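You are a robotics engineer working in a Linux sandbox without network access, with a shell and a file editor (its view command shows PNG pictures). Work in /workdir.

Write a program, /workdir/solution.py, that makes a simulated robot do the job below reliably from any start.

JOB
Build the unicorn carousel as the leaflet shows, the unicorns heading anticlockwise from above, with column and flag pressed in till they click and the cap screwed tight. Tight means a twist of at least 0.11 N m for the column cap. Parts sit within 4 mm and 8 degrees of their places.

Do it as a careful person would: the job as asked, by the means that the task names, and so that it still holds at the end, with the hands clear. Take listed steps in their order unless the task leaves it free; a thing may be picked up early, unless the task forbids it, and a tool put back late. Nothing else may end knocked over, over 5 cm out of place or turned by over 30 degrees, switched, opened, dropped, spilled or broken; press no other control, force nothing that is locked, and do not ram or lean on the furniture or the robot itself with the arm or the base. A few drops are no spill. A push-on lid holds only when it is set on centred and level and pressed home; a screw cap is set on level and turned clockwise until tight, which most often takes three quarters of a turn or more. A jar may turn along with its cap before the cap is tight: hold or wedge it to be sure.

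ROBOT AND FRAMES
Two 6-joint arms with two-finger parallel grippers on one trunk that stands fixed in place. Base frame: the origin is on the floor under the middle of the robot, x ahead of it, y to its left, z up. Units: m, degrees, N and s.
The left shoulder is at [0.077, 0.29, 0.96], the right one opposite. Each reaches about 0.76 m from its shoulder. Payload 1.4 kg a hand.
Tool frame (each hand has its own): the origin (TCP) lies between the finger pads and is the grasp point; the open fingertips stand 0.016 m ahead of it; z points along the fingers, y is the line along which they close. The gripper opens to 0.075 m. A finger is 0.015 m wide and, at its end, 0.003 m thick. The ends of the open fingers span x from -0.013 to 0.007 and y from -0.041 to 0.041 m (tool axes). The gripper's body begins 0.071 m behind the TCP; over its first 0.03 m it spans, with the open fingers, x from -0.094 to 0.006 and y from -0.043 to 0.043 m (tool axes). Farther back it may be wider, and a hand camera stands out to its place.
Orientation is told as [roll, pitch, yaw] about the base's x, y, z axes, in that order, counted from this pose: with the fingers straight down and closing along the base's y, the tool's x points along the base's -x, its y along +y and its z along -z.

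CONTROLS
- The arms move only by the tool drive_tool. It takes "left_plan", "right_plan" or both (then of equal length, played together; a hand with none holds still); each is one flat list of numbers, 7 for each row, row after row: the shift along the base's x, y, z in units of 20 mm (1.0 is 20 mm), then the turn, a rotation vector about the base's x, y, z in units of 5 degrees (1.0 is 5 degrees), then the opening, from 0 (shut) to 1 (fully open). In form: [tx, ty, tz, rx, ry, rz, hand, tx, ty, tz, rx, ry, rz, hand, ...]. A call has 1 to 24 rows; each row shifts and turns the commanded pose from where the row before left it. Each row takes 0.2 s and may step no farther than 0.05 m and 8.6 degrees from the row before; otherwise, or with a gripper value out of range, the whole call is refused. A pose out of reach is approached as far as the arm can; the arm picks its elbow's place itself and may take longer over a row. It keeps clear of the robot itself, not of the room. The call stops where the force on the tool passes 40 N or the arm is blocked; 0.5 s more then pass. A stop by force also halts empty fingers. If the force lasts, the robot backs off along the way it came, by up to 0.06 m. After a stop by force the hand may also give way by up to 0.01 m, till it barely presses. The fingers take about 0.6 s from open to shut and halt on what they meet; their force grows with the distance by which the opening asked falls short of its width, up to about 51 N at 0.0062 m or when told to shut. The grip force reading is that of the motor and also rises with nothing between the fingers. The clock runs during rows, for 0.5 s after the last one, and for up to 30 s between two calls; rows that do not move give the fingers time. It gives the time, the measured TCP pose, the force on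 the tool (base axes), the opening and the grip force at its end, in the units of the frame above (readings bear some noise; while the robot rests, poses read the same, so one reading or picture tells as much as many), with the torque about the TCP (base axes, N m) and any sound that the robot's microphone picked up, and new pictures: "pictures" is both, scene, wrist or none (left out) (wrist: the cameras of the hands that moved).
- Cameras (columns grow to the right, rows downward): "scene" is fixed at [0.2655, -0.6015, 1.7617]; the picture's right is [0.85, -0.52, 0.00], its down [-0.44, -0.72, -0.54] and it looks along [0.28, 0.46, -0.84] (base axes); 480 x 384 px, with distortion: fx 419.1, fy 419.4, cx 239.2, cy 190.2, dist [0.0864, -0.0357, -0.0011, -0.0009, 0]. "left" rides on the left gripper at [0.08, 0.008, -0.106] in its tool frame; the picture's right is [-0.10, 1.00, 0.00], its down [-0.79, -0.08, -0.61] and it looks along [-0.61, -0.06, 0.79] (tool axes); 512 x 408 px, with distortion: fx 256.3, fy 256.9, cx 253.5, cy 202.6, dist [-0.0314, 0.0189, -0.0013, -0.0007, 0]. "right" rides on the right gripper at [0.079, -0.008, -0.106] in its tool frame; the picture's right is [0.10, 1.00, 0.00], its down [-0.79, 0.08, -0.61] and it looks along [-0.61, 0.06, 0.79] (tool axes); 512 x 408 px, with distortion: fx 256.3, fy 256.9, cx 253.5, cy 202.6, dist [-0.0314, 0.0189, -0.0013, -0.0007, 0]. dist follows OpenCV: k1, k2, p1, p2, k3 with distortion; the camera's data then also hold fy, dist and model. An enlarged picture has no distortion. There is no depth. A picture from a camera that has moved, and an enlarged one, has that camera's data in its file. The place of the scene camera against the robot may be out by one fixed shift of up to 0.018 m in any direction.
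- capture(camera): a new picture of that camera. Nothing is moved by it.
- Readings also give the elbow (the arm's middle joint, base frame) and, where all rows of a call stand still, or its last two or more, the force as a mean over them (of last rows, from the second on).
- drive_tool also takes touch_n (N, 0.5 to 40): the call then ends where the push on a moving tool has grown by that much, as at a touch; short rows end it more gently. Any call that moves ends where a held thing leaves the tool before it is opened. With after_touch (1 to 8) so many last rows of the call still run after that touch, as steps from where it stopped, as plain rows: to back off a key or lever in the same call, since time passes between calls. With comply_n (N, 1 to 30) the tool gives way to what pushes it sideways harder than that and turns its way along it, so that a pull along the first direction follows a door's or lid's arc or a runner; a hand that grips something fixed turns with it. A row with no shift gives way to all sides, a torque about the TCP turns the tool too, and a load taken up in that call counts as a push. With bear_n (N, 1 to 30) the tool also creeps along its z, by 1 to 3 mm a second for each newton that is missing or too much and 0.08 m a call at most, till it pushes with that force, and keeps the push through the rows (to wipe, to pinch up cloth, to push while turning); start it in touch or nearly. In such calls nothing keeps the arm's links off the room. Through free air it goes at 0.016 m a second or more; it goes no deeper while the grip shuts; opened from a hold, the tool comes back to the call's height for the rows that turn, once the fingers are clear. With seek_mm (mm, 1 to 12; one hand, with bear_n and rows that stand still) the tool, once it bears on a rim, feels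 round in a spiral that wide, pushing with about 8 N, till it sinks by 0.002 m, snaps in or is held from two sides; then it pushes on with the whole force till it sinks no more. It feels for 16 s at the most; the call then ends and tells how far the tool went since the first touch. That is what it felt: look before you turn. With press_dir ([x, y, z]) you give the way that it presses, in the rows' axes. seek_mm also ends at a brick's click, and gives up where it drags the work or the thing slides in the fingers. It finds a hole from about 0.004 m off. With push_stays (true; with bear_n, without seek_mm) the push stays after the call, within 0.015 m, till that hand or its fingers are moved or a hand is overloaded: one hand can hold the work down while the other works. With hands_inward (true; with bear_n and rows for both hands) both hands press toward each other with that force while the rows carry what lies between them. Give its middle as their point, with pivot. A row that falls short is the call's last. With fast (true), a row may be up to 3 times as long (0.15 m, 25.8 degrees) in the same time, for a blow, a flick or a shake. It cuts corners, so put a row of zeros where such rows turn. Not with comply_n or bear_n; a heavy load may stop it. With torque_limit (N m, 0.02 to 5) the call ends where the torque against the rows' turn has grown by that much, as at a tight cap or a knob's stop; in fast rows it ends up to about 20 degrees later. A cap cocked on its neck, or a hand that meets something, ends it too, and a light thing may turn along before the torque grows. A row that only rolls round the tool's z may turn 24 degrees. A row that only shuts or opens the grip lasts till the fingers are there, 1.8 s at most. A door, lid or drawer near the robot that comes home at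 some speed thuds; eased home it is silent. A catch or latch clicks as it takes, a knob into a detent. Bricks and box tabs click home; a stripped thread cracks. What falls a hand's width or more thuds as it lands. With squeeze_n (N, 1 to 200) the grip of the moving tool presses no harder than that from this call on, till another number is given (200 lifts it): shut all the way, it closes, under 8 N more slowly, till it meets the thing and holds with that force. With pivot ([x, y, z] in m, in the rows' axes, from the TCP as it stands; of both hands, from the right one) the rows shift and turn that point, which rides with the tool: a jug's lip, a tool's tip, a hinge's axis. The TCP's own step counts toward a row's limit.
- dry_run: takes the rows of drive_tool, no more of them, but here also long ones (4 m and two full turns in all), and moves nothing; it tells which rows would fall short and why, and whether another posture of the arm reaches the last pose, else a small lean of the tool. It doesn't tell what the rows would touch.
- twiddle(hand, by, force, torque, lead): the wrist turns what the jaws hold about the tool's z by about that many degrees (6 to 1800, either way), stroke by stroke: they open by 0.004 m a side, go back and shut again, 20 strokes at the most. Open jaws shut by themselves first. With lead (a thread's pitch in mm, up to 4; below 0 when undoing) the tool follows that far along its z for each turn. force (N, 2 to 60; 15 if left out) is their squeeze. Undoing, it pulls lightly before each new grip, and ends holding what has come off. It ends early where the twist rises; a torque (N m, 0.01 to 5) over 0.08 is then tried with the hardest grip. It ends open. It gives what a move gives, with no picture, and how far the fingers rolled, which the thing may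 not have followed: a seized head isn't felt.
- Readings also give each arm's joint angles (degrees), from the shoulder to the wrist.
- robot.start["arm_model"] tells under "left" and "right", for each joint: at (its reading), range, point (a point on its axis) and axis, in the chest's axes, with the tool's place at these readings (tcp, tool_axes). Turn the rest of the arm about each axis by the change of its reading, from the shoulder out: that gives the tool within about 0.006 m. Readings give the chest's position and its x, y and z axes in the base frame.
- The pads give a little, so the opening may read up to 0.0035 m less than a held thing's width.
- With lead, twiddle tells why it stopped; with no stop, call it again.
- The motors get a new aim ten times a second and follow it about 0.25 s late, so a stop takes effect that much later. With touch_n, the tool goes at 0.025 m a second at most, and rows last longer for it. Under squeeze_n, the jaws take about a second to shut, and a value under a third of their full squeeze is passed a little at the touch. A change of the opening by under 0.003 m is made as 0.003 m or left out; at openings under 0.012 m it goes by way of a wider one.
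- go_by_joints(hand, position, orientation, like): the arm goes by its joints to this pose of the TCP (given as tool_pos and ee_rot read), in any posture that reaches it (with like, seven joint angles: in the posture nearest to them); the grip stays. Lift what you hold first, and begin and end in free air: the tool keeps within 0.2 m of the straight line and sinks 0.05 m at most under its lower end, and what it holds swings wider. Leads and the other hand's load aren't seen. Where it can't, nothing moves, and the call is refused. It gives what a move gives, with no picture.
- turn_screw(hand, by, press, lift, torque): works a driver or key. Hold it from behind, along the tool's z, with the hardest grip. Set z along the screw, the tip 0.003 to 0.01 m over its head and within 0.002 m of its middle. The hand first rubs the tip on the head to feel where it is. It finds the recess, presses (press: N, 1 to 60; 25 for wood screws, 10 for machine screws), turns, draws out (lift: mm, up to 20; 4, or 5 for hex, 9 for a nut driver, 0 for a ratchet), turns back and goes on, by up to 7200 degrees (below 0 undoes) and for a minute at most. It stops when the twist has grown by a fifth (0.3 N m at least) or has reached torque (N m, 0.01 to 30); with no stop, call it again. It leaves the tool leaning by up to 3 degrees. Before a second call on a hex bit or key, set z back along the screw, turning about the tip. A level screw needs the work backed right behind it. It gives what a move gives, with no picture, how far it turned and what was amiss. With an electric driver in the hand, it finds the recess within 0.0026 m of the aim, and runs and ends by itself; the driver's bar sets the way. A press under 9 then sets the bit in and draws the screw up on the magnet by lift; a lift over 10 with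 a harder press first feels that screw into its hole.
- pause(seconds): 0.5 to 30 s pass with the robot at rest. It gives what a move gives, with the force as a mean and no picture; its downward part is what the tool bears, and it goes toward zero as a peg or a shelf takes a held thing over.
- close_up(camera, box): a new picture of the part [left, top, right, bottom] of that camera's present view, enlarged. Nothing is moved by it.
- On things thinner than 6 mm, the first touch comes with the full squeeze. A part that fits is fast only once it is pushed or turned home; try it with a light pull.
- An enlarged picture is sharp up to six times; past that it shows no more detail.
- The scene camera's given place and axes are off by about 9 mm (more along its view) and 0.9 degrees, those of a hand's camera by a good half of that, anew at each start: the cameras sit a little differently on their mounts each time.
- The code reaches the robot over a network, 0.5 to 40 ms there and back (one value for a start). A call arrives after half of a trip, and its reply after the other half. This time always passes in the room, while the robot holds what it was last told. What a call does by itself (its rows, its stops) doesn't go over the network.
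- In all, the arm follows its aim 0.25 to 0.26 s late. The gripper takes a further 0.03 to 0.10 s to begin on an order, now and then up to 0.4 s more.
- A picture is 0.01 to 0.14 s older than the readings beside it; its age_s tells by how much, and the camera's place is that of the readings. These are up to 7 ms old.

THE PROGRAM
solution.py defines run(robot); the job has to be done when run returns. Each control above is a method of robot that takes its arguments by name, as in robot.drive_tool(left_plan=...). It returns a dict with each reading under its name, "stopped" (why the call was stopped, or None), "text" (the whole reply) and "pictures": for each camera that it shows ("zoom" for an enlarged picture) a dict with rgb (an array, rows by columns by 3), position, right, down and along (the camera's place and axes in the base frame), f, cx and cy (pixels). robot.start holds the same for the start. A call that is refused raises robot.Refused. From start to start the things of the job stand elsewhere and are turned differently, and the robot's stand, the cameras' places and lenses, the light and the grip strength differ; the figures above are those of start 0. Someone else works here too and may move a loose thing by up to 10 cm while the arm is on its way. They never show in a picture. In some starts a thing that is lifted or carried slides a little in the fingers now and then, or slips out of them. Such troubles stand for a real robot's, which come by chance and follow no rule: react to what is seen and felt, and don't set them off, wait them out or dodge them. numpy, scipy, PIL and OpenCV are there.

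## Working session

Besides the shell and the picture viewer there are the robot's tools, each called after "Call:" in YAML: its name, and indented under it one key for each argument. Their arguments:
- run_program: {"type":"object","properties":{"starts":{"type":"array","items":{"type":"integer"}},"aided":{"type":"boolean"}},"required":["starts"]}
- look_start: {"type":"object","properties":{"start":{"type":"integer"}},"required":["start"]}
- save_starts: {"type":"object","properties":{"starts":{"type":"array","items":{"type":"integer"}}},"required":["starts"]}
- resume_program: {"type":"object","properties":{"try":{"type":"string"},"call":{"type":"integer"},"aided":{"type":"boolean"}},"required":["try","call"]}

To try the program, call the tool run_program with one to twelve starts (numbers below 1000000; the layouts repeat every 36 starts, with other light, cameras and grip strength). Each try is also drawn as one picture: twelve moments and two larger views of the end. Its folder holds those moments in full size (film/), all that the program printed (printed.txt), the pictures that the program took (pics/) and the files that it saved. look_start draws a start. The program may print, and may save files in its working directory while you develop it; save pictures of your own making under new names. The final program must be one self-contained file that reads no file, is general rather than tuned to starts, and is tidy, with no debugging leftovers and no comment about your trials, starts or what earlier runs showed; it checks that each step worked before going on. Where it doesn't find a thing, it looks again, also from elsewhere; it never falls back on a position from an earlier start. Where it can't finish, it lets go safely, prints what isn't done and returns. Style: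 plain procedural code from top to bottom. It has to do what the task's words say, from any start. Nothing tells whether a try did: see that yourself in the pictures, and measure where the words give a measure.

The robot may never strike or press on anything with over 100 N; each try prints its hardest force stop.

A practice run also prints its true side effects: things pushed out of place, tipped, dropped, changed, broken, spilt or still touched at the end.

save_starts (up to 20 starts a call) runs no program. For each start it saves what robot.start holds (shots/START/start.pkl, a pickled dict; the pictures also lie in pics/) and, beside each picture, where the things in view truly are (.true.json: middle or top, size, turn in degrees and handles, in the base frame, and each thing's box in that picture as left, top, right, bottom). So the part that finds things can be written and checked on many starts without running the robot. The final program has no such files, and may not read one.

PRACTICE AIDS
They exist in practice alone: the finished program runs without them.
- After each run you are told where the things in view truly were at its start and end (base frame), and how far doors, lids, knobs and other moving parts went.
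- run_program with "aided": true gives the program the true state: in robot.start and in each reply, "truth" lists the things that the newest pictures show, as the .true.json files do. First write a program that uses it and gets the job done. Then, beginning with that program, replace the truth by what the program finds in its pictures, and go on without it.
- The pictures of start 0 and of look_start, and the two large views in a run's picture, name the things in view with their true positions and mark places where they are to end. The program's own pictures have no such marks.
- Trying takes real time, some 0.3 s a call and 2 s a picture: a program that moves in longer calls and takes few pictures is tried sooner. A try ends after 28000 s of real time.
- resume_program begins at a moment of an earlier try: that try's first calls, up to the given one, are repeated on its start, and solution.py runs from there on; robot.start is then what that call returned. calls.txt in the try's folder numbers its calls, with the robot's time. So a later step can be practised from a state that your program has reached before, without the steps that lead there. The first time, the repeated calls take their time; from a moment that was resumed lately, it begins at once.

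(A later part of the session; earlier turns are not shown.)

Call:
run_program:
  starts: [0,3,1,2]

```text
start 0: the program ran to its end; ended at 2942 s after 1637 calls; force stops 0; side effects: none; picture: runs/058_start0/film.png
truly, at the start (base frame, m): carousel base middle [0.592, -0.027, 0.763], turned -73.0 degrees; bearing disc middle [0.679, -0.226, 0.754], turned -39.0 degrees; carousel deck middle [0.736, -0.44, 0.764], turned -144.0 degrees; carousel pole middle [0.544, -0.281, 0.811], turned -89.0 degrees; long straw middle [0.427, -0.12, 0.76], turned -94.0 degrees; foam unicorn middle [0.502, 0.33, 0.779], turned -175.0 degrees; carousel pole middle [0.545, -0.331, 0.811], turned -89.0 degrees; short straw middle [0.4, -0.39, 0.749], turned -148.0 degrees; foam unicorn middle [0.507, 0.28, 0.779], turned -175.0 degrees; carousel pole middle [0.546, -0.381, 0.811], turned -89.0 degrees; long straw middle [0.564, -0.197, 0.745], turned -1.0 degrees; foam unicorn middle [0.511, 0.23, 0.779], turned -175.0 degrees; carousel pole middle [0.547, -0.431, 0.811], turned -89.0 degrees; short straw middle [0.572, -0.488, 0.758], turned -89.0 degrees; foam unicorn middle [0.516, 0.18, 0.779], turned -175.0 degrees; striped canopy middle [0.682, 0.376, 0.775], turned -94.0 degrees
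truly, at the end (base frame, m): carousel base middle [0.593, -0.026, 0.763], turned -74.0 degrees; carousel deck middle [0.593, -0.027, 0.787], turned -4.0 degrees; carousel pole middle [0.588, -0.083, 0.837], turned 11.0 degrees; long straw middle [0.648, -0.031, 0.807], turned -4.0 degrees; foam unicorn middle [0.648, -0.029, 0.843], turned 89.0 degrees; carousel pole middle [0.649, -0.031, 0.837], turned 100.0 degrees; short straw middle [0.589, -0.082, 0.796], turned 80.0 degrees; foam unicorn middle [0.596, 0.03, 0.822], turned -179.0 degrees; long straw middle [0.537, -0.023, 0.807], turned 29.0 degrees; foam unicorn middle [0.537, -0.023, 0.843], turned -97.0 degrees; short straw middle [0.597, 0.029, 0.796], turned 111.0 degrees; foam unicorn middle [0.59, -0.082, 0.822], turned -5.0 degrees; striped canopy middle [0.593, -0.026, 0.909], turned -153.0 degrees; roof crown middle [0.593, -0.026, 0.937], turned 43.0 degrees; striped column middle [0.593, -0.027, 0.869], turned 147.0 degrees; column cap middle [0.593, -0.027, 0.951], turned 175.0 degrees
Stopped, because the flag is not in its place. Not done: the flag

start 3: the program ran to its end; ended at 4105 s after 2446 calls; force stops 0; side effects: none; picture: runs/058_start3/film.png
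truly, at the start (base frame, m): carousel base middle [0.374, -0.037, 0.763], turned -76.0 degrees; bearing disc middle [0.309, -0.551, 0.745], turned -172.0 degrees; carousel deck middle [0.487, -0.426, 0.764], turned 2.0 degrees; carousel pole middle [0.327, -0.277, 0.811], turned -90.0 degrees; long straw middle [0.274, -0.059, 0.76], turned 171.0 degrees; foam unicorn middle [0.326, 0.357, 0.779], turned 177.0 degrees; carousel pole middle [0.327, -0.327, 0.811], turned -90.0 degrees; short straw middle [0.326, -0.244, 0.758], turned -45.0 degrees; foam unicorn middle [0.323, 0.307, 0.779], turned 177.0 degrees; carousel pole middle [0.327, -0.377, 0.811], turned -90.0 degrees; foam unicorn middle [0.32, 0.257, 0.779], turned 177.0 degrees; carousel pole middle [0.327, -0.427, 0.811], turned -90.0 degrees; short straw middle [0.233, -0.171, 0.749], turned -19.0 degrees; foam unicorn middle [0.317, 0.207, 0.779], turned 177.0 degrees; striped canopy middle [0.495, 0.37, 0.776], turned -32.0 degrees; roof crown middle [0.524, -0.05, 0.752], turned -165.0 degrees
truly, at the end (base frame, m): carousel base middle [0.38, -0.036, 0.763], turned -77.0 degrees; carousel deck middle [0.38, -0.036, 0.787], turned 152.0 degrees; long straw middle [0.43, -0.062, 0.807], turned -53.0 degrees; foam unicorn middle [0.331, -0.01, 0.843], turned -115.0 degrees; foam unicorn middle [0.407, 0.013, 0.822], turned 143.0 degrees; foam unicorn middle [0.43, -0.061, 0.843], turned 63.0 degrees; short straw middle [0.407, 0.013, 0.796], turned -153.0 degrees; foam unicorn middle [0.355, -0.085, 0.822], turned -24.0 degrees; striped canopy middle [0.363, -0.037, 0.911], turned 80.0 degrees; roof crown middle [0.524, -0.05, 0.752], turned -165.0 degrees; striped column middle [0.37,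 -0.036, 0.871], turned -10.0 degrees; column cap middle [0.358, -0.037, 0.953], turned 63.0 degrees; roof flag middle [0.227, 0.434, 0.745], turned -121.0 degrees; carousel second parts board middle [0.39, -0.35, 0.753], turned -90.0 degrees; carousel first parts board middle [0.416, 0.251, 0.756], turned -94.0 degrees
Stopped, because the carousel is not as it was. Not done: screwing the cap tight, the crown, the flag

start 1: the program ran to its end; ended at 216 s after 90 calls; force stops 0; side effects: none; picture: runs/058_start1/film.png
truly, at the start (base frame, m): carousel base middle [0.593, 0.006, 0.763], turned -85.0 degrees; bearing disc middle [0.621, -0.133, 0.745], turned -23.0 degrees; carousel deck middle [0.655, -0.438, 0.764], turned 18.0 degrees; carousel pole middle [0.527, -0.227, 0.811], turned -90.0 degrees; long straw middle [0.404, -0.315, 0.76], turned -60.0 degrees; foam unicorn middle [0.497, 0.406, 0.779], turned -174.0 degrees; carousel pole middle [0.527, -0.277, 0.811], turned -90.0 degrees; short straw middle [0.455, -0.072, 0.749], turned 165.0 degrees; foam unicorn middle [0.502, 0.357, 0.779], turned -174.0 degrees; carousel pole middle [0.527, -0.327, 0.811], turned -90.0 degrees; long straw middle [0.52, -0.465, 0.76], turned 158.0 degrees; foam unicorn middle [0.507, 0.307, 0.779], turned -174.0 degrees; carousel pole middle [0.527, -0.377, 0.811], turned -90.0 degrees; short straw middle [0.474, -0.235, 0.758], turned 52.0 degrees; foam unicorn middle [0.513, 0.257, 0.779], turned -174.0 degrees; striped canopy middle [0.666, 0.462, 0.775], turned 3.0 degrees
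truly, at the end (base frame, m): carousel base middle [0.593, 0.006, 0.763], turned -85.0 degrees; bearing disc middle [0.621, -0.133, 0.745], turned -23.0 degrees; carousel deck middle [0.655, -0.438, 0.764], turned 18.0 degrees; carousel pole middle [0.527, -0.227, 0.811], turned -90.0 degrees; long straw middle [0.404, -0.315, 0.76], turned -60.0 degrees; foam unicorn middle [0.497, 0.406, 0.779], turned -174.0 degrees; carousel pole middle [0.527, -0.277, 0.811], turned -90.0 degrees; short straw middle [0.455, -0.072, 0.749], turned 165.0 degrees; foam unicorn middle [0.502, 0.357, 0.779], turned -174.0 degrees; carousel pole middle [0.527, -0.327, 0.811], turned -90.0 degrees; long straw middle [0.52, -0.465, 0.76], turned 158.0 degrees; foam unicorn middle [0.507, 0.307, 0.779], turned -174.0 degrees; carousel pole middle [0.527, -0.377, 0.811], turned -90.0 degrees; short straw middle [0.474, -0.235, 0.758], turned 52.0 degrees; foam unicorn middle [0.513, 0.257, 0.779], turned -174.0 degrees; striped canopy middle [0.666, 0.462, 0.775], turned 3.0 degrees
Stopped, because the leaflet is not to be found. Not done: finding the parts, making room, the bearing disc, the deck, the column, the poles, the straws, the unicorns, the canopy, the cap, screwing the cap tight, the crown, the flag

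start 2: the program ran to its end; ended at 1174 s after 610 calls; force stops 0; side effects: merry deck on the floor; merry column on the floor; merry pole0 on the floor; merry pole2 on the floor; picture: runs/058_start2/film.png
truly, at the start (base frame, m): carousel base middle [0.52, -0.035, 0.763], turned -87.0 degrees; bearing disc middle [0.347, -0.318, 0.754], turned 87.0 degrees; carousel deck middle [0.591, -0.415, 0.764], turned -108.0 degrees; carousel pole middle [0.424, -0.299, 0.811], turned -87.0 degrees; long straw middle [0.464, -0.149, 0.76], turned -148.0 degrees; foam unicorn middle [0.394, 0.35, 0.779], turned 180.0 degrees; carousel pole middle [0.427, -0.349, 0.811], turned -87.0 degrees; short straw middle [0.298, -0.117, 0.749], turned 7.0 degrees; foam unicorn middle [0.394, 0.3, 0.779], turned -180.0 degrees; carousel pole middle [0.429, -0.399, 0.811], turned -87.0 degrees; long straw middle [0.452, -0.294, 0.769], turned 161.0 degrees; foam unicorn middle [0.394, 0.25, 0.779], turned -180.0 degrees; carousel pole middle [0.431, -0.449, 0.811], turned -87.0 degrees; short straw middle [0.351, -0.19, 0.749], turned -18.0 degrees; foam unicorn middle [0.394, 0.2, 0.779], turned -180.0 degrees; striped canopy middle [0.579, 0.383, 0.774], turned -114.0 degrees
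truly, at the end (base frame, m): carousel base middle [0.519, -0.043, 0.763], turned -87.0 degrees; bearing disc middle [0.519, -0.043, 0.767], turned -155.0 degrees; carousel deck middle [0.217, -0.353, 0.015], turned 154.0 degrees; long straw middle [0.464, -0.149, 0.76], turned -148.0 degrees; foam unicorn middle [0.394, 0.35, 0.779], turned 180.0 degrees; carousel pole middle [0.33, -0.287, 0.749], turned -104.0 degrees; short straw middle [0.298, -0.117, 0.749], turned 7.0 degrees; foam unicorn middle [0.394, 0.3, 0.779], turned -180.0 degrees; long straw middle [0.452, -0.294, 0.769], turned 161.0 degrees; foam unicorn middle [0.394, 0.25, 0.779], turned -180.0 degrees; carousel pole middle [0.506, -0.463, 0.752], turned -107.0 degrees; short straw middle [0.351, -0.19, 0.749], turned -18.0 degrees; foam unicorn middle [0.394, 0.2, 0.779], turned -180.0 degrees; striped canopy middle [0.579, 0.383, 0.774], turned -114.0 degrees; roof crown middle [0.633, 0.044, 0.752], turned -62.0 degrees; striped column middle [0.217, -0.353, 0.097], turned -26.0 degrees
Stopped, because the carousel is not as it was. Not done: the poles, the straws, the unicorns, the canopy, the cap, screwing the cap tight, the crown, the flag
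```

```bash
cd /workdir; grep -E "PUT|MISHAP|EVENT|press|in hand|room|shove" runs/058_start0/log.txt | cut -c1-150; echo; grep -A60 "PUT flag" runs/058_start0/log.txt | grep -v -E "axle|settled" | cut -c1-170 | head -50
```

```text
[150|363] room canopy 0.5
[150|363] room cap 0.5
[150|363] room crown 0.3
[150|363] room flag 1.1
[150|363] room long straw inf
[174|423] EVENT right ['heard: thud', 'stopped in row 7 (right hand): the held thing left the tool; the commanded pose is now the measured one']
[174|423] MISHAP the right arm was stopped
[180|436] room short straw 0.2
[180|436] room long straw 0.6
[180|436] room short straw 0.3
[180|436] PUT disc real 174
[212|476] PUT deck real 199
[253|542] PUT column real 241
[268|577] in hand 0.43 -> 0.70 [ 5.2  6.3 -1.6][ 1.78 -2.4  19.47]
[294|614] EVENT right ['heard: snap']
[294|614] press 17.5 [0.04 7.32 4.5  9.55 3.49 0.13] True [-0.6   0.6   1.9   0.28  0.06 -0.01]
[300|618] PUT pole real 300
[320|659] in hand 0.47 -> 0.69 [ 1.4  1.1 -0. ][ 3.34 -4.53 -3.56]
[343|685] PUT pole real 346
[378|739] PUT pole real 384
[458|852] PUT pole real 471
[507|941] PUT long straw real 529
[540|996] PUT short straw real 568
[572|1057] PUT short straw real 611
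[607|1120] PUT long straw real 661
[672|1256] PUT white unicorn real 742
[716|1338] PUT purple unicorn real 805
[755|1426] PUT white unicorn real 868
[798|1519] PUT purple unicorn real 934
[855|1631] PUT canopy real 1024
[878|1677] PUT cap real 1051
[1110|2015] MISHAP the carousel is not as it was
[1238|2220] MISHAP the carousel is not as it was
[1386|2442] PUT crown real 2462
[1414|2490] PUT flag real 2502
[1461|2588] press 6.5 [-0.03  2.9   1.8   3.77 -0.94  0.03] False [-3.2   3.1   3.2   0.02  0.01  0.02]
[1465|2593] EVENT left ['heard: snap']
[1465|2593] press 10.5 [-0.05  4.67  2.9   6.11 -1.71  0.09] True [-1.6   0.4   2.4   0.07 -0.03  0.02]
[1471|2597] MISHAP the flag is not in its place
[1491|2645] EVENT right ["right hand out of reach, approached as far as the arm can: row 1 (row 1: the arm can't take that pose from this posture; sho
[1491|2645] MISHAP the right arm fell short
[1515|2692] MISHAP the flag is not in its place
[1533|2733] EVENT right ["right hand out of reach, approached as far as the arm can: row 1 (row 1: the arm can't take that pose from this posture; sho
[1533|2734] MISHAP the right arm fell short
[1555|2777] MISHAP the flag is not in its place
[1574|2814] MISHAP the flag is not in its place
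[1594|2855] MISHAP the flag is not in its place
[1613|2892] MISHAP the flag is not in its place
[1633|2933] MISHAP the flag is not in its place

[1414|2490] PUT flag real 2502
[1414|2490] plan flag left 4.2
[1418|2500] gap -1.1
[1418|2500] take flag left share 0.81 colours 0.85 [-2.1 -1.1  0.1][-0.01  0.12  0.02]
[1422|2508]   width 10.9 26.7 [-1.8  0.4 -0.9][ 0.41  0.37 -0.26]
[1432|2531] recognise flag share 0.88 colours 0.91 [539.9 268.2 752.9] lean 96.9 moved 2.5
[1432|2531] gap -0.8
[1432|2531] plan flag left 3.8
[1436|2540] gap -0.5
[1436|2540] take flag left share 0.82 colours 0.89 [-1.1 -0.3 -0.1][-0.06 -0.1   0.55]
[1440|2549]   width 10.9 27.1 [-6.1  1.1 -1. ][0.26 1.57 0.16]
[1445|2567] watch seen 1.00 0.97 across 1.00 [ -47.5 -276.2  120.9]
[1445|2567] left [-45.13  47.68  88.76 -54.33 -53.92   7.81]
[1447|2567] look flag [0.84 0.93] [ 75 103] [-1.  -1.1  1.5][-0.33 -1.43  2.91]
[1447|2567] aim 0 [ 2.2 -3.  -4.3][-1.11  0.16  0.  ]
[1453|2576] look flag [0.84 0.93] [ 70 103] [0.2 0.  0.1][ 0.04 -0.11  0.15]
[1453|2576] aim 1 [ 0.4 -0.5 -1.1][ 0.32  0.21 -0.  ]
[1454|2579] plunge -2.2 [ 0.    0.44  0.    0.37  0.01 -0.43] [-2.    2.9   2.1   0.09 -0.02  0.  ]
[1456|2579] look flag [0.8  0.93] [66 94] [-0.7 -0.2 -0.4][-0.24  0.02  0.02]
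[1456|2579] engage [ 0.1   0.24 -2.08]
[1457|2582] plunge -2.4 [0.   0.03 0.   0.   0.   0.  ] [-2.7   1.2   1.6  -0.03 -0.02  0.02]
[1459|2582] look flag [0.82 0.95] [65 94] [-0.4 -0.  -0.2][-0.09  0.22  0.04]
[1459|2582] engage [ 0.11  0.22 -2.9 ]
[1460|2584] lower 1.5 3.4 [0.6 0.6 3.4][-0.45 -0.72  0.13] [ 0.5  -0.8   3.8   0.05  0.06  0.  ]
[1461|2588] press 6.5 [-0.03  2.9   1.8   3.77 -0.94  0.03] False [-3.2   3.1   3.2   0.02  0.01  0.02]
[1463|2588] look flag [0.84 0.92] [62 88] [0.1 0.  0.4][ 0.03  0.65 -0.13]
[1463|2588] seat 8 [ 0.01 -0.    4.12]
[1464|2590] lower 1.5 4.0 [0. 0. 4.][-0.62 -0.61  0.  ] [-2.2   1.5   3.9   0.04  0.03  0.  ]
[1465|2593] EVENT left ['heard: snap']
[1465|2593] press 10.5 [-0.05  4.67  2.9   6.11 -1.71  0.09] True [-1.6   0.4   2.4   0.07 -0.03  0.02]
[1467|2593] look flag [0.85 0.97] [53 86] [-0.2  0.   0.1][0.16 0.71 0.15]
[1467|2593] seat 12 [-0.72 -0.04  2.97]
[1471|2597] look flag [0.86 0.9 ] [100 132] [-1.4 -2.5  4.3][ 0.16 -0.31  0.16]
[1471|2597] ON share 0.85 colours 0.88 of 0.62 [-1.4 -2.5  4.3][ 0.16 -0.31  0.16]
[1471|2597] MISHAP the flag is not in its place
[1478|2616] look flag [0.88 0.88] [82 90] [0.6 0.1 3. ][-0.04 -1.42  0.16]
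[1478|2616] ON share 0.83 colours 0.84 of 0.97 [0.6 0.1 3. ][-0.04 -1.42  0.16]
[1478|2616] plan flag right 0.4
[1481|2626] gap 164.6
[1481|2626] take flag right share 0.76 colours 0.88 [ 1.5  1.5 -1.1][ 0.11  0.51 -0.1 ]
[1485|2634]   width 10.9 26.6 [-0.   0.2  0.8][-0.56 -0.08 -1.1 ]
[1487|2641] watch seen 0.75 0.93 across 0.96 [-201.4  138.6  143.7]
[1488|2642] lower 1.5 2.5 [ 0.4 -0.5  2.5][ 0.23 -1.08 -0.19] [ 3.5   2.8   2.2  -0.01  0.02 -0.01]
[1490|2642] look flag [0.87 0.92] [76 95] [-0.4 -0.2 -0.4][-0.28  0.45  1.36]
[1490|2642] seat 8 [-0.07  0.16  3.15]
[1491|2645] EVENT right ["right hand out of reach, approached as far as the arm can: row 1 (row 1: the arm can't take that pose from this posture; short by 0.0 m and 4.0 
[1491|2645] MISHAP the right arm fell short
[1500|2665] look flag [0.83 0.88] [89 86] [0.5 0.  3. ][-0.29 -0.91 -0.2 ]
```

View /workdir/runs/058_start0/film.png

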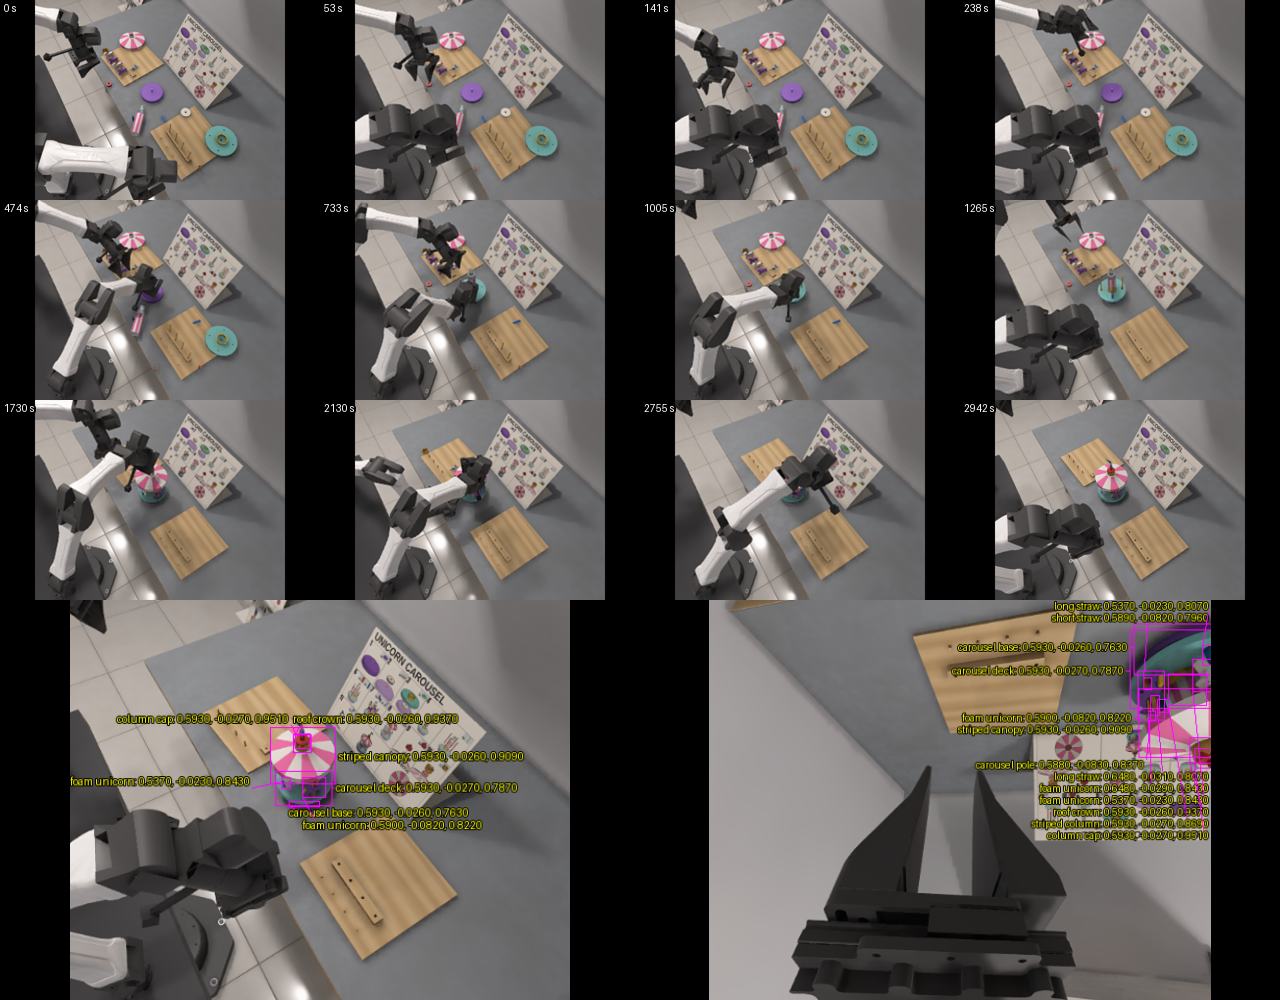

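```bash
cd /workdir; sed -n '/PUT cap/,/PUT crown/p' runs/058_start0/log.txt | grep -v -E "settled|aim|look cap" | cut -c1-150 | sed -n '14,100p'
```

```text
[903|1723]   axle 0.69 0.79 [253 237] base [ 0.3  0.4 -0.1][-0.01 -0.    0.  ] cam [ 0.1 -0.6 -0.3][ 0.21  0.06 -0.02]
[903|1723] engage [-0.22  0.2  -3.94]
[904|1726] lower 0 0.1 [0.3 0.3 0.1][0.07 0.12 0.  ] [-0.5   0.1  -0.6   0.03 -0.01 -0.01]
[906|1726]   axle 0.72 0.78 [257 238] base [0.3 0.4 0.3][-0.02 -0.01  0.  ] cam [ 0.  -0.7  0.1][ 0.18 -0.01 -0.03]
[906|1726] seat 0 [-0.19  0.29 -0.41]
[910|1730]   axle 0.74 0.79 [226 237] base [0.8 0.4 1.1][-0.03  0.01  0.  ] cam [ 0.  -0.5  0.9][ 0.13 -0.07 -0.03]
[910|1730] ON share 0.81 colours 0.97 of 0.97 [0.6 0.1 0.5][ 0.07  0.3  -0.63]
[910|1730] saved w17
[910|1730] saved s10
[910|1730] screwing right 3.6 19 70.0
[922|1760]   axle 0.77 0.77 [285] base [ 0.4  0.5 -0.5][-0.12  0.05  0.  ] cam [0. 0. 0.][-0. -0. -0.]
[922|1760] cap at 155.8 [  0.6   2.4 204.8]
[960|1806] twists [ 91 105  90  60 114  62  97  80  61  49 110  83 109 122 110 117 121 140] 43.1
[963|1812]   axle 0.65 0.65 [279] base [ 0.1  0.1 -0.7][-0.06  0.05 -0.  ] cam [0. 0. 0.][-0.  0.  0.]
[963|1812]   axle 0.65 0.65 [280] base [ 0.2  0.1 -0.7][-0.05  0.05 -0.  ] cam [0. 0. 0.][-0.  0.  0.]
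[963|1812]   axle 0.48 0.48 [283] base [ 3.   0.9 -2. ][-0.05 -0.04 -0.  ] cam [0. 0. 0.][-0.  0.  0.]
[963|1812]   axle 0.66 0.66 [281] base [-0.  -0.3 -0.7][-0.06  0.05 -0.  ] cam [0. 0. 0.][-0.  0.  0.]
[963|1812] cap at 155.9 [  1.1   1.5 204.9]
[1013|1873] twists [ 22  43  31  53   8  46  31  32  55  61  -4  25  37 -13  -5  37  27  17] 31.4
[1017|1881]   axle 0.65 0.65 [279] base [ 0.6  0.  -0.6][-0.06  0.18 -0.  ] cam [0. 0. 0.][-0. -0.  0.]
[1017|1881]   axle 0.65 0.65 [276] base [ 1.1  0.3 -0.5][-0.1   0.16 -0.  ] cam [0. 0. 0.][-0. -0.  0.]
[1017|1881]   axle 0.62 0.62 [277] base [ 3.9  0.  -1.3][-0.13  0.06 -0.  ] cam [0. 0. 0.][-0. -0.  0.]
[1017|1881]   axle 0.64 0.64 [275] base [ 1.4  0.5 -0.5][-0.09  0.14 -0.  ] cam [0. 0. 0.][-0. -0.  0.]
[1017|1881] cap at 155.0 [  3.    2.1 204. ]
[1038|1911] twists [ 18  10 -11  35  -4  20  10  -8  10  39   4  11   2   1   9   8  26 -23] 31.4
[1042|1919]   axle 0.64 0.64 [279] base [ 0.2  0.3 -0.3][-0.07  0.19 -0.  ] cam [0. 0. 0.][-0. -0. -0.]
[1042|1919]   axle 0.52 0.52 [281] base [ 3.1  1.1 -1.6][-0.08  0.11  0.  ] cam [0. 0. 0.][-0. -0. -0.]
[1042|1919]   axle 0.54 0.54 [276] base [ 3.3  1.8 -1. ][-0.11  0.1  -0.  ] cam [0. 0. 0.][-0. -0. -0.]
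[1042|1919]   axle 0.63 0.63 [280] base [ 2.3  2.5 -0.7][-0.07  0.12 -0.  ] cam [0. 0. 0.][-0. -0. -0.]
[1042|1919] cap at 154.5 [  3.    0.8 203.6]
[1072|1959] twists [ 11  12  41  27  32  19   6   8  34  21 -49  22   7 -19  41 -32  39   2] 31.4
[1076|1967]   axle 0.57 0.57 [274] base [ 0.1  0.2 -0.6][-0.09  0.15 -0.  ] cam [0. 0. 0.][-0. -0.  0.]
[1076|1967]   axle 0.53 0.53 [279] base [ 1.6  0.6 -1.3][-0.03  0.1  -0.  ] cam [0. 0. 0.][-0. -0.  0.]
[1076|1967]   axle 0.49 0.49 [280] base [ 4.8  1.1 -1.2][-0.03 -0.02 -0.  ] cam [0. 0. 0.][-0. -0.  0.]
[1076|1967]   axle 0.50 0.50 [281] base [ 1.9  1.1 -1.1][-0.01  0.07 -0.  ] cam [0. 0. 0.][-0. -0.  0.]
[1076|1967]   axle 0.61 0.61 [279] base [-1.5  0.1 -0.1][ 0.    0.19 -0.  ] cam [0. 0. 0.][-0. -0.  0.]
[1076|1967] cap at 153.4 [  4.4  -0.  202.4]
[1106|2007] twists [ 25  22   8  17  21  28   8  11  44  37  25  11 -17  -3  13   9  -2 -17] 31.4
[1110|2015]   axle 0.51 0.51 [274] base [ 1.1 -0.2 -1. ][-0.07  0.27 -0.  ] cam [0. 0. 0.][-0. -0. -0.]
[1110|2015]   axle 0.61 0.61 [274] base [ 0.1  0.3 -0.1][ 0.02  0.23 -0.  ] cam [0. 0. 0.][-0. -0. -0.]
[1110|2015]   axle 0.52 0.52 [275] base [ 2.4  0.2 -1.1][-0.08  0.17 -0.  ] cam [0. 0. 0.][-0. -0. -0.]
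[1110|2015]   axle 0.53 0.53 [278] base [ 3.8  1.7 -1.2][ 0.02  0.11 -0.  ] cam [0. 0. 0.][-0. -0. -0.]
[1110|2015]   axle 0.47 0.47 [282] base [ 6.9  2.9 -1.2][ 0.03 -0.01  0.  ] cam [0. 0. 0.][-0. -0. -0.]
[1110|2015] MISHAP the carousel is not as it was
[1121|2044]   axle 0.86 0.86 [438 469] base [-0.5 -1.   0.3][ 0.03 -0.05 -0.  ] cam [-0.2 -1.4  0.4][ 0.08 -0.24  0.02]
[1121|2044] screwing right 3.6 19 70.0
[1134|2077]   axle 0.62 0.62 [293] base [-1.5  1.2 -0.8][-0.29 -0.07  0.  ] cam [0. 0. 0.][-0.  0. -0.]
[1134|2077]   axle 0.60 0.60 [297] base [-2.2  2.7 -0.7][-0.21  0.01 -0.  ] cam [0. 0. 0.][-0.  0. -0.]
[1134|2077]   axle 0.60 0.60 [298] base [-2.4  3.6 -0.7][-0.17  0.03 -0.  ] cam [0. 0. 0.][-0.  0. -0.]
[1134|2077]   axle 0.59 0.59 [297] base [-2.4  4.1 -0.6][-0.15  0.04 -0.  ] cam [0. 0. 0.][-0.  0. -0.]
[1134|2077] cap at 153.6 [  1.1   3.  202.6]
[1172|2124] twists [108 109 119  97  93 107 118  75  72  56  84 106  99  99 120 134 138 145] 43.4
[1175|2131]   axle 0.65 0.65 [278] base [ 0.4 -0.2 -0.3][-0.14  0.1  -0.  ] cam [0. 0. 0.][-0. -0. -0.]
[1175|2131]   axle 0.65 0.65 [278] base [ 0.7 -0.3 -0.3][-0.14  0.07 -0.  ] cam [0. 0. 0.][-0. -0. -0.]
[1175|2131]   axle 0.65 0.65 [278] base [ 0.8 -0.4 -0.3][-0.15  0.07 -0.  ] cam [0. 0. 0.][-0. -0. -0.]
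[1175|2131] cap at 153.2 [  1.2   3.5 202.3]
[1204|2169] twists [ 24  43  14  34  30  -3  17  42  42  38  12 -20  23  24  -6   7 -30 -21] 31.4
[1208|2177]   axle 0.62 0.62 [274] base [ 1.1 -0.1  0.1][-0.04  0.17  0.  ] cam [0. 0. 0.][-0.  0.  0.]
[1208|2177]   axle 0.68 0.68 [272] base [ 0.2 -0.4 -0.4][-0.08  0.17  0.  ] cam [0. 0. 0.][-0.  0.  0.]
[1208|2177] cap at 152.5 [  3.8   2.  201.6]
[1234|2212] twists [  5  18  36   5  31  10 -36   9 -12  20  36  -3  23   6  28 -17   4  10] 31.4
[1238|2220]   axle 0.52 0.52 [271] base [ 2.9 -0.5 -1.2][-0.07  0.3  -0.  ] cam [0. 0. 0.][-0. -0. -0.]
[1238|2220]   axle 0.53 0.53 [271] base [ 5.3 -0.3 -1.2][-0.1   0.13 -0.  ] cam [0. 0. 0.][-0. -0. -0.]
[1238|2220]   axle 0.54 0.54 [271] base [ 6.4  0.1 -1.2][-0.09  0.05 -0.  ] cam [0. 0. 0.][-0. -0. -0.]
[1238|2220]   axle 0.54 0.54 [273] base [ 6.7  1.2 -1. ][-0.09  0.04  0.  ] cam [0. 0. 0.][-0. -0. -0.]
[1238|2220]   axle 0.52 0.52 [275] base [ 5.7 -1.3 -0.7][-0.18  0.08 -0.  ] cam [0. 0. 0.][-0. -0. -0.]
[1238|2220] MISHAP the carousel is not as it was
[1249|2250]   axle 0.81 0.85 [428 483] base [ 1.3 -3.5  0.1][0.24 0.06 0.  ] cam [-0.5 -1.   0.3][ 0.1  -0.02  0.17]
[1249|2250] screwing right 3.8 19 60.0
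[1262|2283]   axle 0.73 0.73 [343] base [-0.   0.1  1.2][-0.21 -0.02  0.  ] cam [0. 0. 0.][0. 0. 0.]
[1262|2283] cap at 151.0 [ -0.5   4.7 200.1]
[1301|2332] twists [109 111  78 103  76  75  84  82  97  67  77 105  87 113  69 134 129 147] 44.5
[1304|2338]   axle 0.77 0.77 [338] base [-0.3  0.6 -0.5][-0.19 -0.    0.  ] cam [0. 0. 0.][0. 0. 0.]
[1304|2338] cap at 150.5 [  0.3   3.8 199.5]
[1358|2402] twists [ 31  22  32  50  51  55  45  43  24  40  43  20  14  24 108  65  99  94] 31.4
[1362|2410]   axle 0.70 0.70 [340] base [ 0.3  0.5 -0.3][-0.16  0.16 -0.  ] cam [0. 0. 0.][0. 0. 0.]
[1362|2410]   axle 0.77 0.77 [332] base [-0.1  0.9 -0.2][-0.16  0.17 -0.  ] cam [0. 0. 0.][0. 0. 0.]
[1362|2410] cap at 149.7 [  3.9   3.9 198.7]
[1381|2434] twists [128 157 204] 31.4
[1386|2442] saved s11
[1386|2442] PUT crown real 2462
```

```bash
cd /workdir; grep -E "PUT|MISHAP|EVENT|press|in hand|room|shove" runs/058_start3/log.txt | cut -c1-150; sed -n '/PUT cap/,$p' runs/058_start3/log.txt | grep -v -E "settled|aim|look cap|axle" | cut -c1-170 | head -70
```

```text
[151|379] room canopy 0.4
[151|379] room cap 0.4
[151|379] room crown 0.6
[151|379] room flag 3.1
[151|379] room long straw 1.8
[151|379] room short straw 1.5
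[151|379] room long straw 0.9
[151|379] room short straw 0.3
[151|379] PUT disc real 150
[189|442] PUT deck real 184
[241|522] PUT column real 237
[287|622] EVENT right ['heard: snap']
[287|622] press 17.5 [ 0.06  4.74  2.18 -1.16 18.21 -0.04] True [-0.9  -0.5   4.6  -0.16  0.05  0.01]
[293|627] PUT pole real 306
[326|688] PUT pole real 345
[375|769] in hand 0.48 -> 0.86 [-9.9 10.   1.9][ 4.75  4.54 -0.62]
[401|798] PUT pole real 418
[447|883] PUT pole real 468
[498|978] MISHAP the pole is not in its place
[506|999] PUT short straw real 532
[537|1057] PUT long straw real 575
[574|1124] PUT short straw real 620
[604|1181] PUT long straw real 661
[720|1358] MISHAP the long straw does not go on
[851|1560] MISHAP the long straw does not go on
[905|1679] PUT white unicorn real 1046
[955|1765] PUT white unicorn real 1120
[1012|1880] PUT purple unicorn real 1218
[1048|1943] PUT purple unicorn real 1272
[1095|2041] PUT canopy real 1362
[1121|2092] PUT cap real 1397
[1342|2428] EVENT left ['heard: pop', 'stopped in row 4 (right hand): the held thing left the tool; the commanded pose is now the measured one']
[1342|2428] MISHAP the left arm was stopped
[1694|2962] EVENT left ['stopped in row 6 (right hand): the held thing left the tool; the commanded pose is now the measured one']
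[1694|2962] MISHAP the left arm was stopped
[2090|3574] MISHAP the cap does not get tight
[2438|4081] MISHAP the carousel is not as it was
[1121|2092] PUT cap real 1397
[1121|2092] plan cap left 0.8
[1125|2102] gap -0.4
[1125|2102] take cap left share 0.89 colours 0.71 [0.2 2.1 0. ][-0.01  0.03  0.  ]
[1128|2109]   width 31.6 6.4 [-2.3 -0.8 -1.6][-0.06  0.79  0.02]
[1131|2120] watch seen 1.00 0.97 across 0.99 [-137.1 -224.9  153.5]
[1131|2120] left [-48.33   6.54 107.01  19.51   2.76   0.94]
[1141|2133] plunge -4.9 [ 0.    0.81  0.02 -0.09 -0.    0.  ] [-0.7   2.    1.6   0.05  0.02 -0.02]
[1143|2133] engage [ 0.27 -0.23 -3.76]
[1144|2135] lower 0 -0.3 [-0.1 -0.3 -0.3][ 0.02  0.01 -0.  ] [-0.4   1.1  -0.1  -0.05  0.01  0.01]
[1146|2135] seat 0 [ 0.23 -0.08 -0.25]
[1150|2139] ON share 0.86 colours 0.97 of 0.97 [-0.6 -0.   0.2][-0.25 -0.04  0.86]
[1150|2139] saved w17
[1150|2139] saved s10
[1150|2139] screwing left 3.2 25 60.0
[1164|2175] cap at 155.2 [ -0.    1.5 204.3]
[1215|2237] twists [104 111  82  98 119  94 118 112  79  98  87  47  63 104 105  75 115 109 110 107 116  94  90 103] 43.6
[1218|2246] cap at 155.4 [ -0.2   3.2 204.4]
[1245|2284] twists [ -3 -33  -2  -4 -23  -5  30   4  46 -29 -14  35  12   9 -10  30 -11  36  -1  -5  20  40  13  13] 31.6
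[1249|2293] cap at 154.4 [ -0.3   3.2 203.4]
[1280|2335] twists [ 12  10  41 -14  19  -4 -16 -25 -21  46  -1  49  32  10 -11  14 -16 -18 -31   6 -16  10 -10   7] 31.2
[1284|2345] cap at 153.3 [  0.4   1.8 202.4]
[1316|2389] twists [-32  11 -20  29 -44   2 -22   4  11  16  38  33   4   9  11  10  -3  19  19 -20  17  -8  11  -3] 31.4
[1320|2398] cap at 152.3 [  0.7   1.6 201.3]
[1342|2428] EVENT left ['heard: pop', 'stopped in row 4 (right hand): the held thing left the tool; the commanded pose is now the measured one']
[1342|2428] MISHAP the left arm was stopped
[1354|2458] screwing left 3.4 25 60.0
[1367|2494] cap at 151.5 [  2.9  -1.9 200.7]
[1417|2554] twists [100  82 118  83  91 118  96  90  78  98  90  65  74 110 100 112  75  66 111  98 118  62 114  66] 43.6
[1420|2562] cap at 151.5 [  1.7  -2.  200.6]
[1455|2608] twists [ 15  15  14  19  -1 -22  41  -7   3  -7 -45  18  -7 -20   4   9   5   8 -16 -24 -57  21 -54  25] 31.6
[1459|2617] cap at 151.1 [  1.6  -1.4 200.2]
[1489|2657] twists [-39  22 -46  -6   7 -12 -12  20 -12  22  27 -12 -37 -27  -9 -39  23   6 -50   1 -32   2  -7  13] 31.6
[1493|2667] cap at 150.8 [  1.3  -1.4 199.9]
[1523|2706] twists [ -4   2 -42  -1  -5 -36 -11 -12  26 -17   9  16  40 -24 -38 -10  12   6  -7   9  38  36  -5   7] 31.2
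[1527|2716] cap at 150.5 [  1.9  -0.9 199.6]
[1565|2764] twists [-16  14 -15   0   2  22 -14 -18  11   2  28  25   5 -36 -49 -10 -15  21  48   5  38 -16  -2  -7] 31.2
[1569|2773] cap at 150.2 [  1.4  -1.  199.4]
[1595|2809] twists [ -7  15  11  40 -23 -22  29   7  26 -30  25  37 -26  13  -3 -34   6  -7 -50  13 -19  25  36 -24] 31.6
[1599|2819] cap at 149.9 [  2.2  -1.5 199. ]
[1626|2857] twists [ 25 -33  19 -30  34 -15   4  -2  11 -15  30 -13  16  -2   4 -20  17   9  -7   4  -5  27   0  10] 31.6
[1630|2866] cap at 149.6 [  2.3  -1.1 198.7]
[1656|2902] twists [-38   1  23   1 -15  10 -21  47   9 -13 -20   0 -12  33   2  -4 -43   9  36  13 -26  18   7  -1] 31.2
[1660|2912] cap at 149.7 [  2.9  -1.  198.9]
[1691|2954] twists [ -7   6 -10 -28  -2  25  45 -18  38 -25 -19  -9  -4  16 -31 -26 -12   7   4 -23   8 -41  17   9] 31.2
[1694|2962] EVENT left ['stopped in row 6 (right hand): the held thing left the tool; the commanded pose is now the measured one']
[1694|2962] MISHAP the left arm was stopped
[1704|2987] screwing left 3.4 25 60.0
[1713|3012] cap at 149.9 [  0.5  -1.2 199.1]
[1764|3075] twists [ 86 119 106  94  93 103  78  91  94  59  58  71  78  89 102  71  94  81 127 107 106  91  82 107] 43.2
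[1767|3083] cap at 150.0 [  0.8   0.5 199.1]
[1803|3131] twists [ 14 -65 -12  22   6  -7  23   0  14  37  17  46  -5  24 -43  10  11  20 -87   3 -25 -17  -4 -21] 31.6
[1807|3141] cap at 149.6 [  1.    0.4 198.8]
[1833|3177] twists [-16  24  -1 -58 -12 -50  26  12  -1   4 -13 -25  24 -42  27   9 -57   8  14 -53  21 -10 -13 -28] 31.4
[1837|3187] cap at 149.6 [  1.5  -0.3 198.7]
[1864|3225] twists [ 21  10  13  26  39  41 -22 -33   0 -11  32  20   1  -2 -12   3  35 -22  42 -20 -46  16 -12   8] 31.2
[1868|3235] cap at 149.8 [  1.3  -0.1 198.9]
[1898|3275] twists [ 15 -16 -32  -4  -6   9   7  18 -33  43  -4 -46  19   1  19 -22 -15  18 -37  23 -18  13  12 -22] 31.6
[1902|3285] cap at 149.6 [  1.6  -0.2 198.7]
[1932|3324] twists [ 48  -9   5   9   4  12  14   2  11  25   2 -20 -18   8 -21  37  21 -26 -29  34  20 -11  33 -40] 31.6
[1936|3334] cap at 149.7 [  1.4   0.  198.9]
[1962|3370] twists [-29  -1  29  22 -11 -17   0  34  33  43  26  24 -18  16  22  31  -7  21  -8  12  -5 -13  13  31] 31.2
[1966|3380] cap at 149.7 [  1.5   0.2 198.9]
[1992|3416] twists [-27  -2 -38 -14  32 -62  36  20  31  23 -37  -9  50  16   7  -5 -23  -5  -3   4  -7  42 -25  -4] 31.4
[1996|3426] cap at 149.7 [  1.6   0.5 198.8]
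[2022|3463] twists [-19  -9  25  14  -4   2  -7   4 -15   0  29   5   4  -3   9  21 -17 -33   3   6   7  -9  34  14] 31.6
[2026|3472] cap at 149.7 [  1.8   0.5 198.9]
[2052|3508] twists [  8 -19  18 -22  18   4  -5   6  17  42  44 -25 -34  27 -61   6  14   0 -25  11  27  10 -17   6] 31.2
[2056|3518] cap at 149.7 [  1.7   0.6 198.8]
[2083|3556] twists [-10 -16   9 -27  28  29   3  13 -23  -7  28  -3 -21  -6   4  -5  28  14  22 -21  31 -14   4   1] 31.2
```

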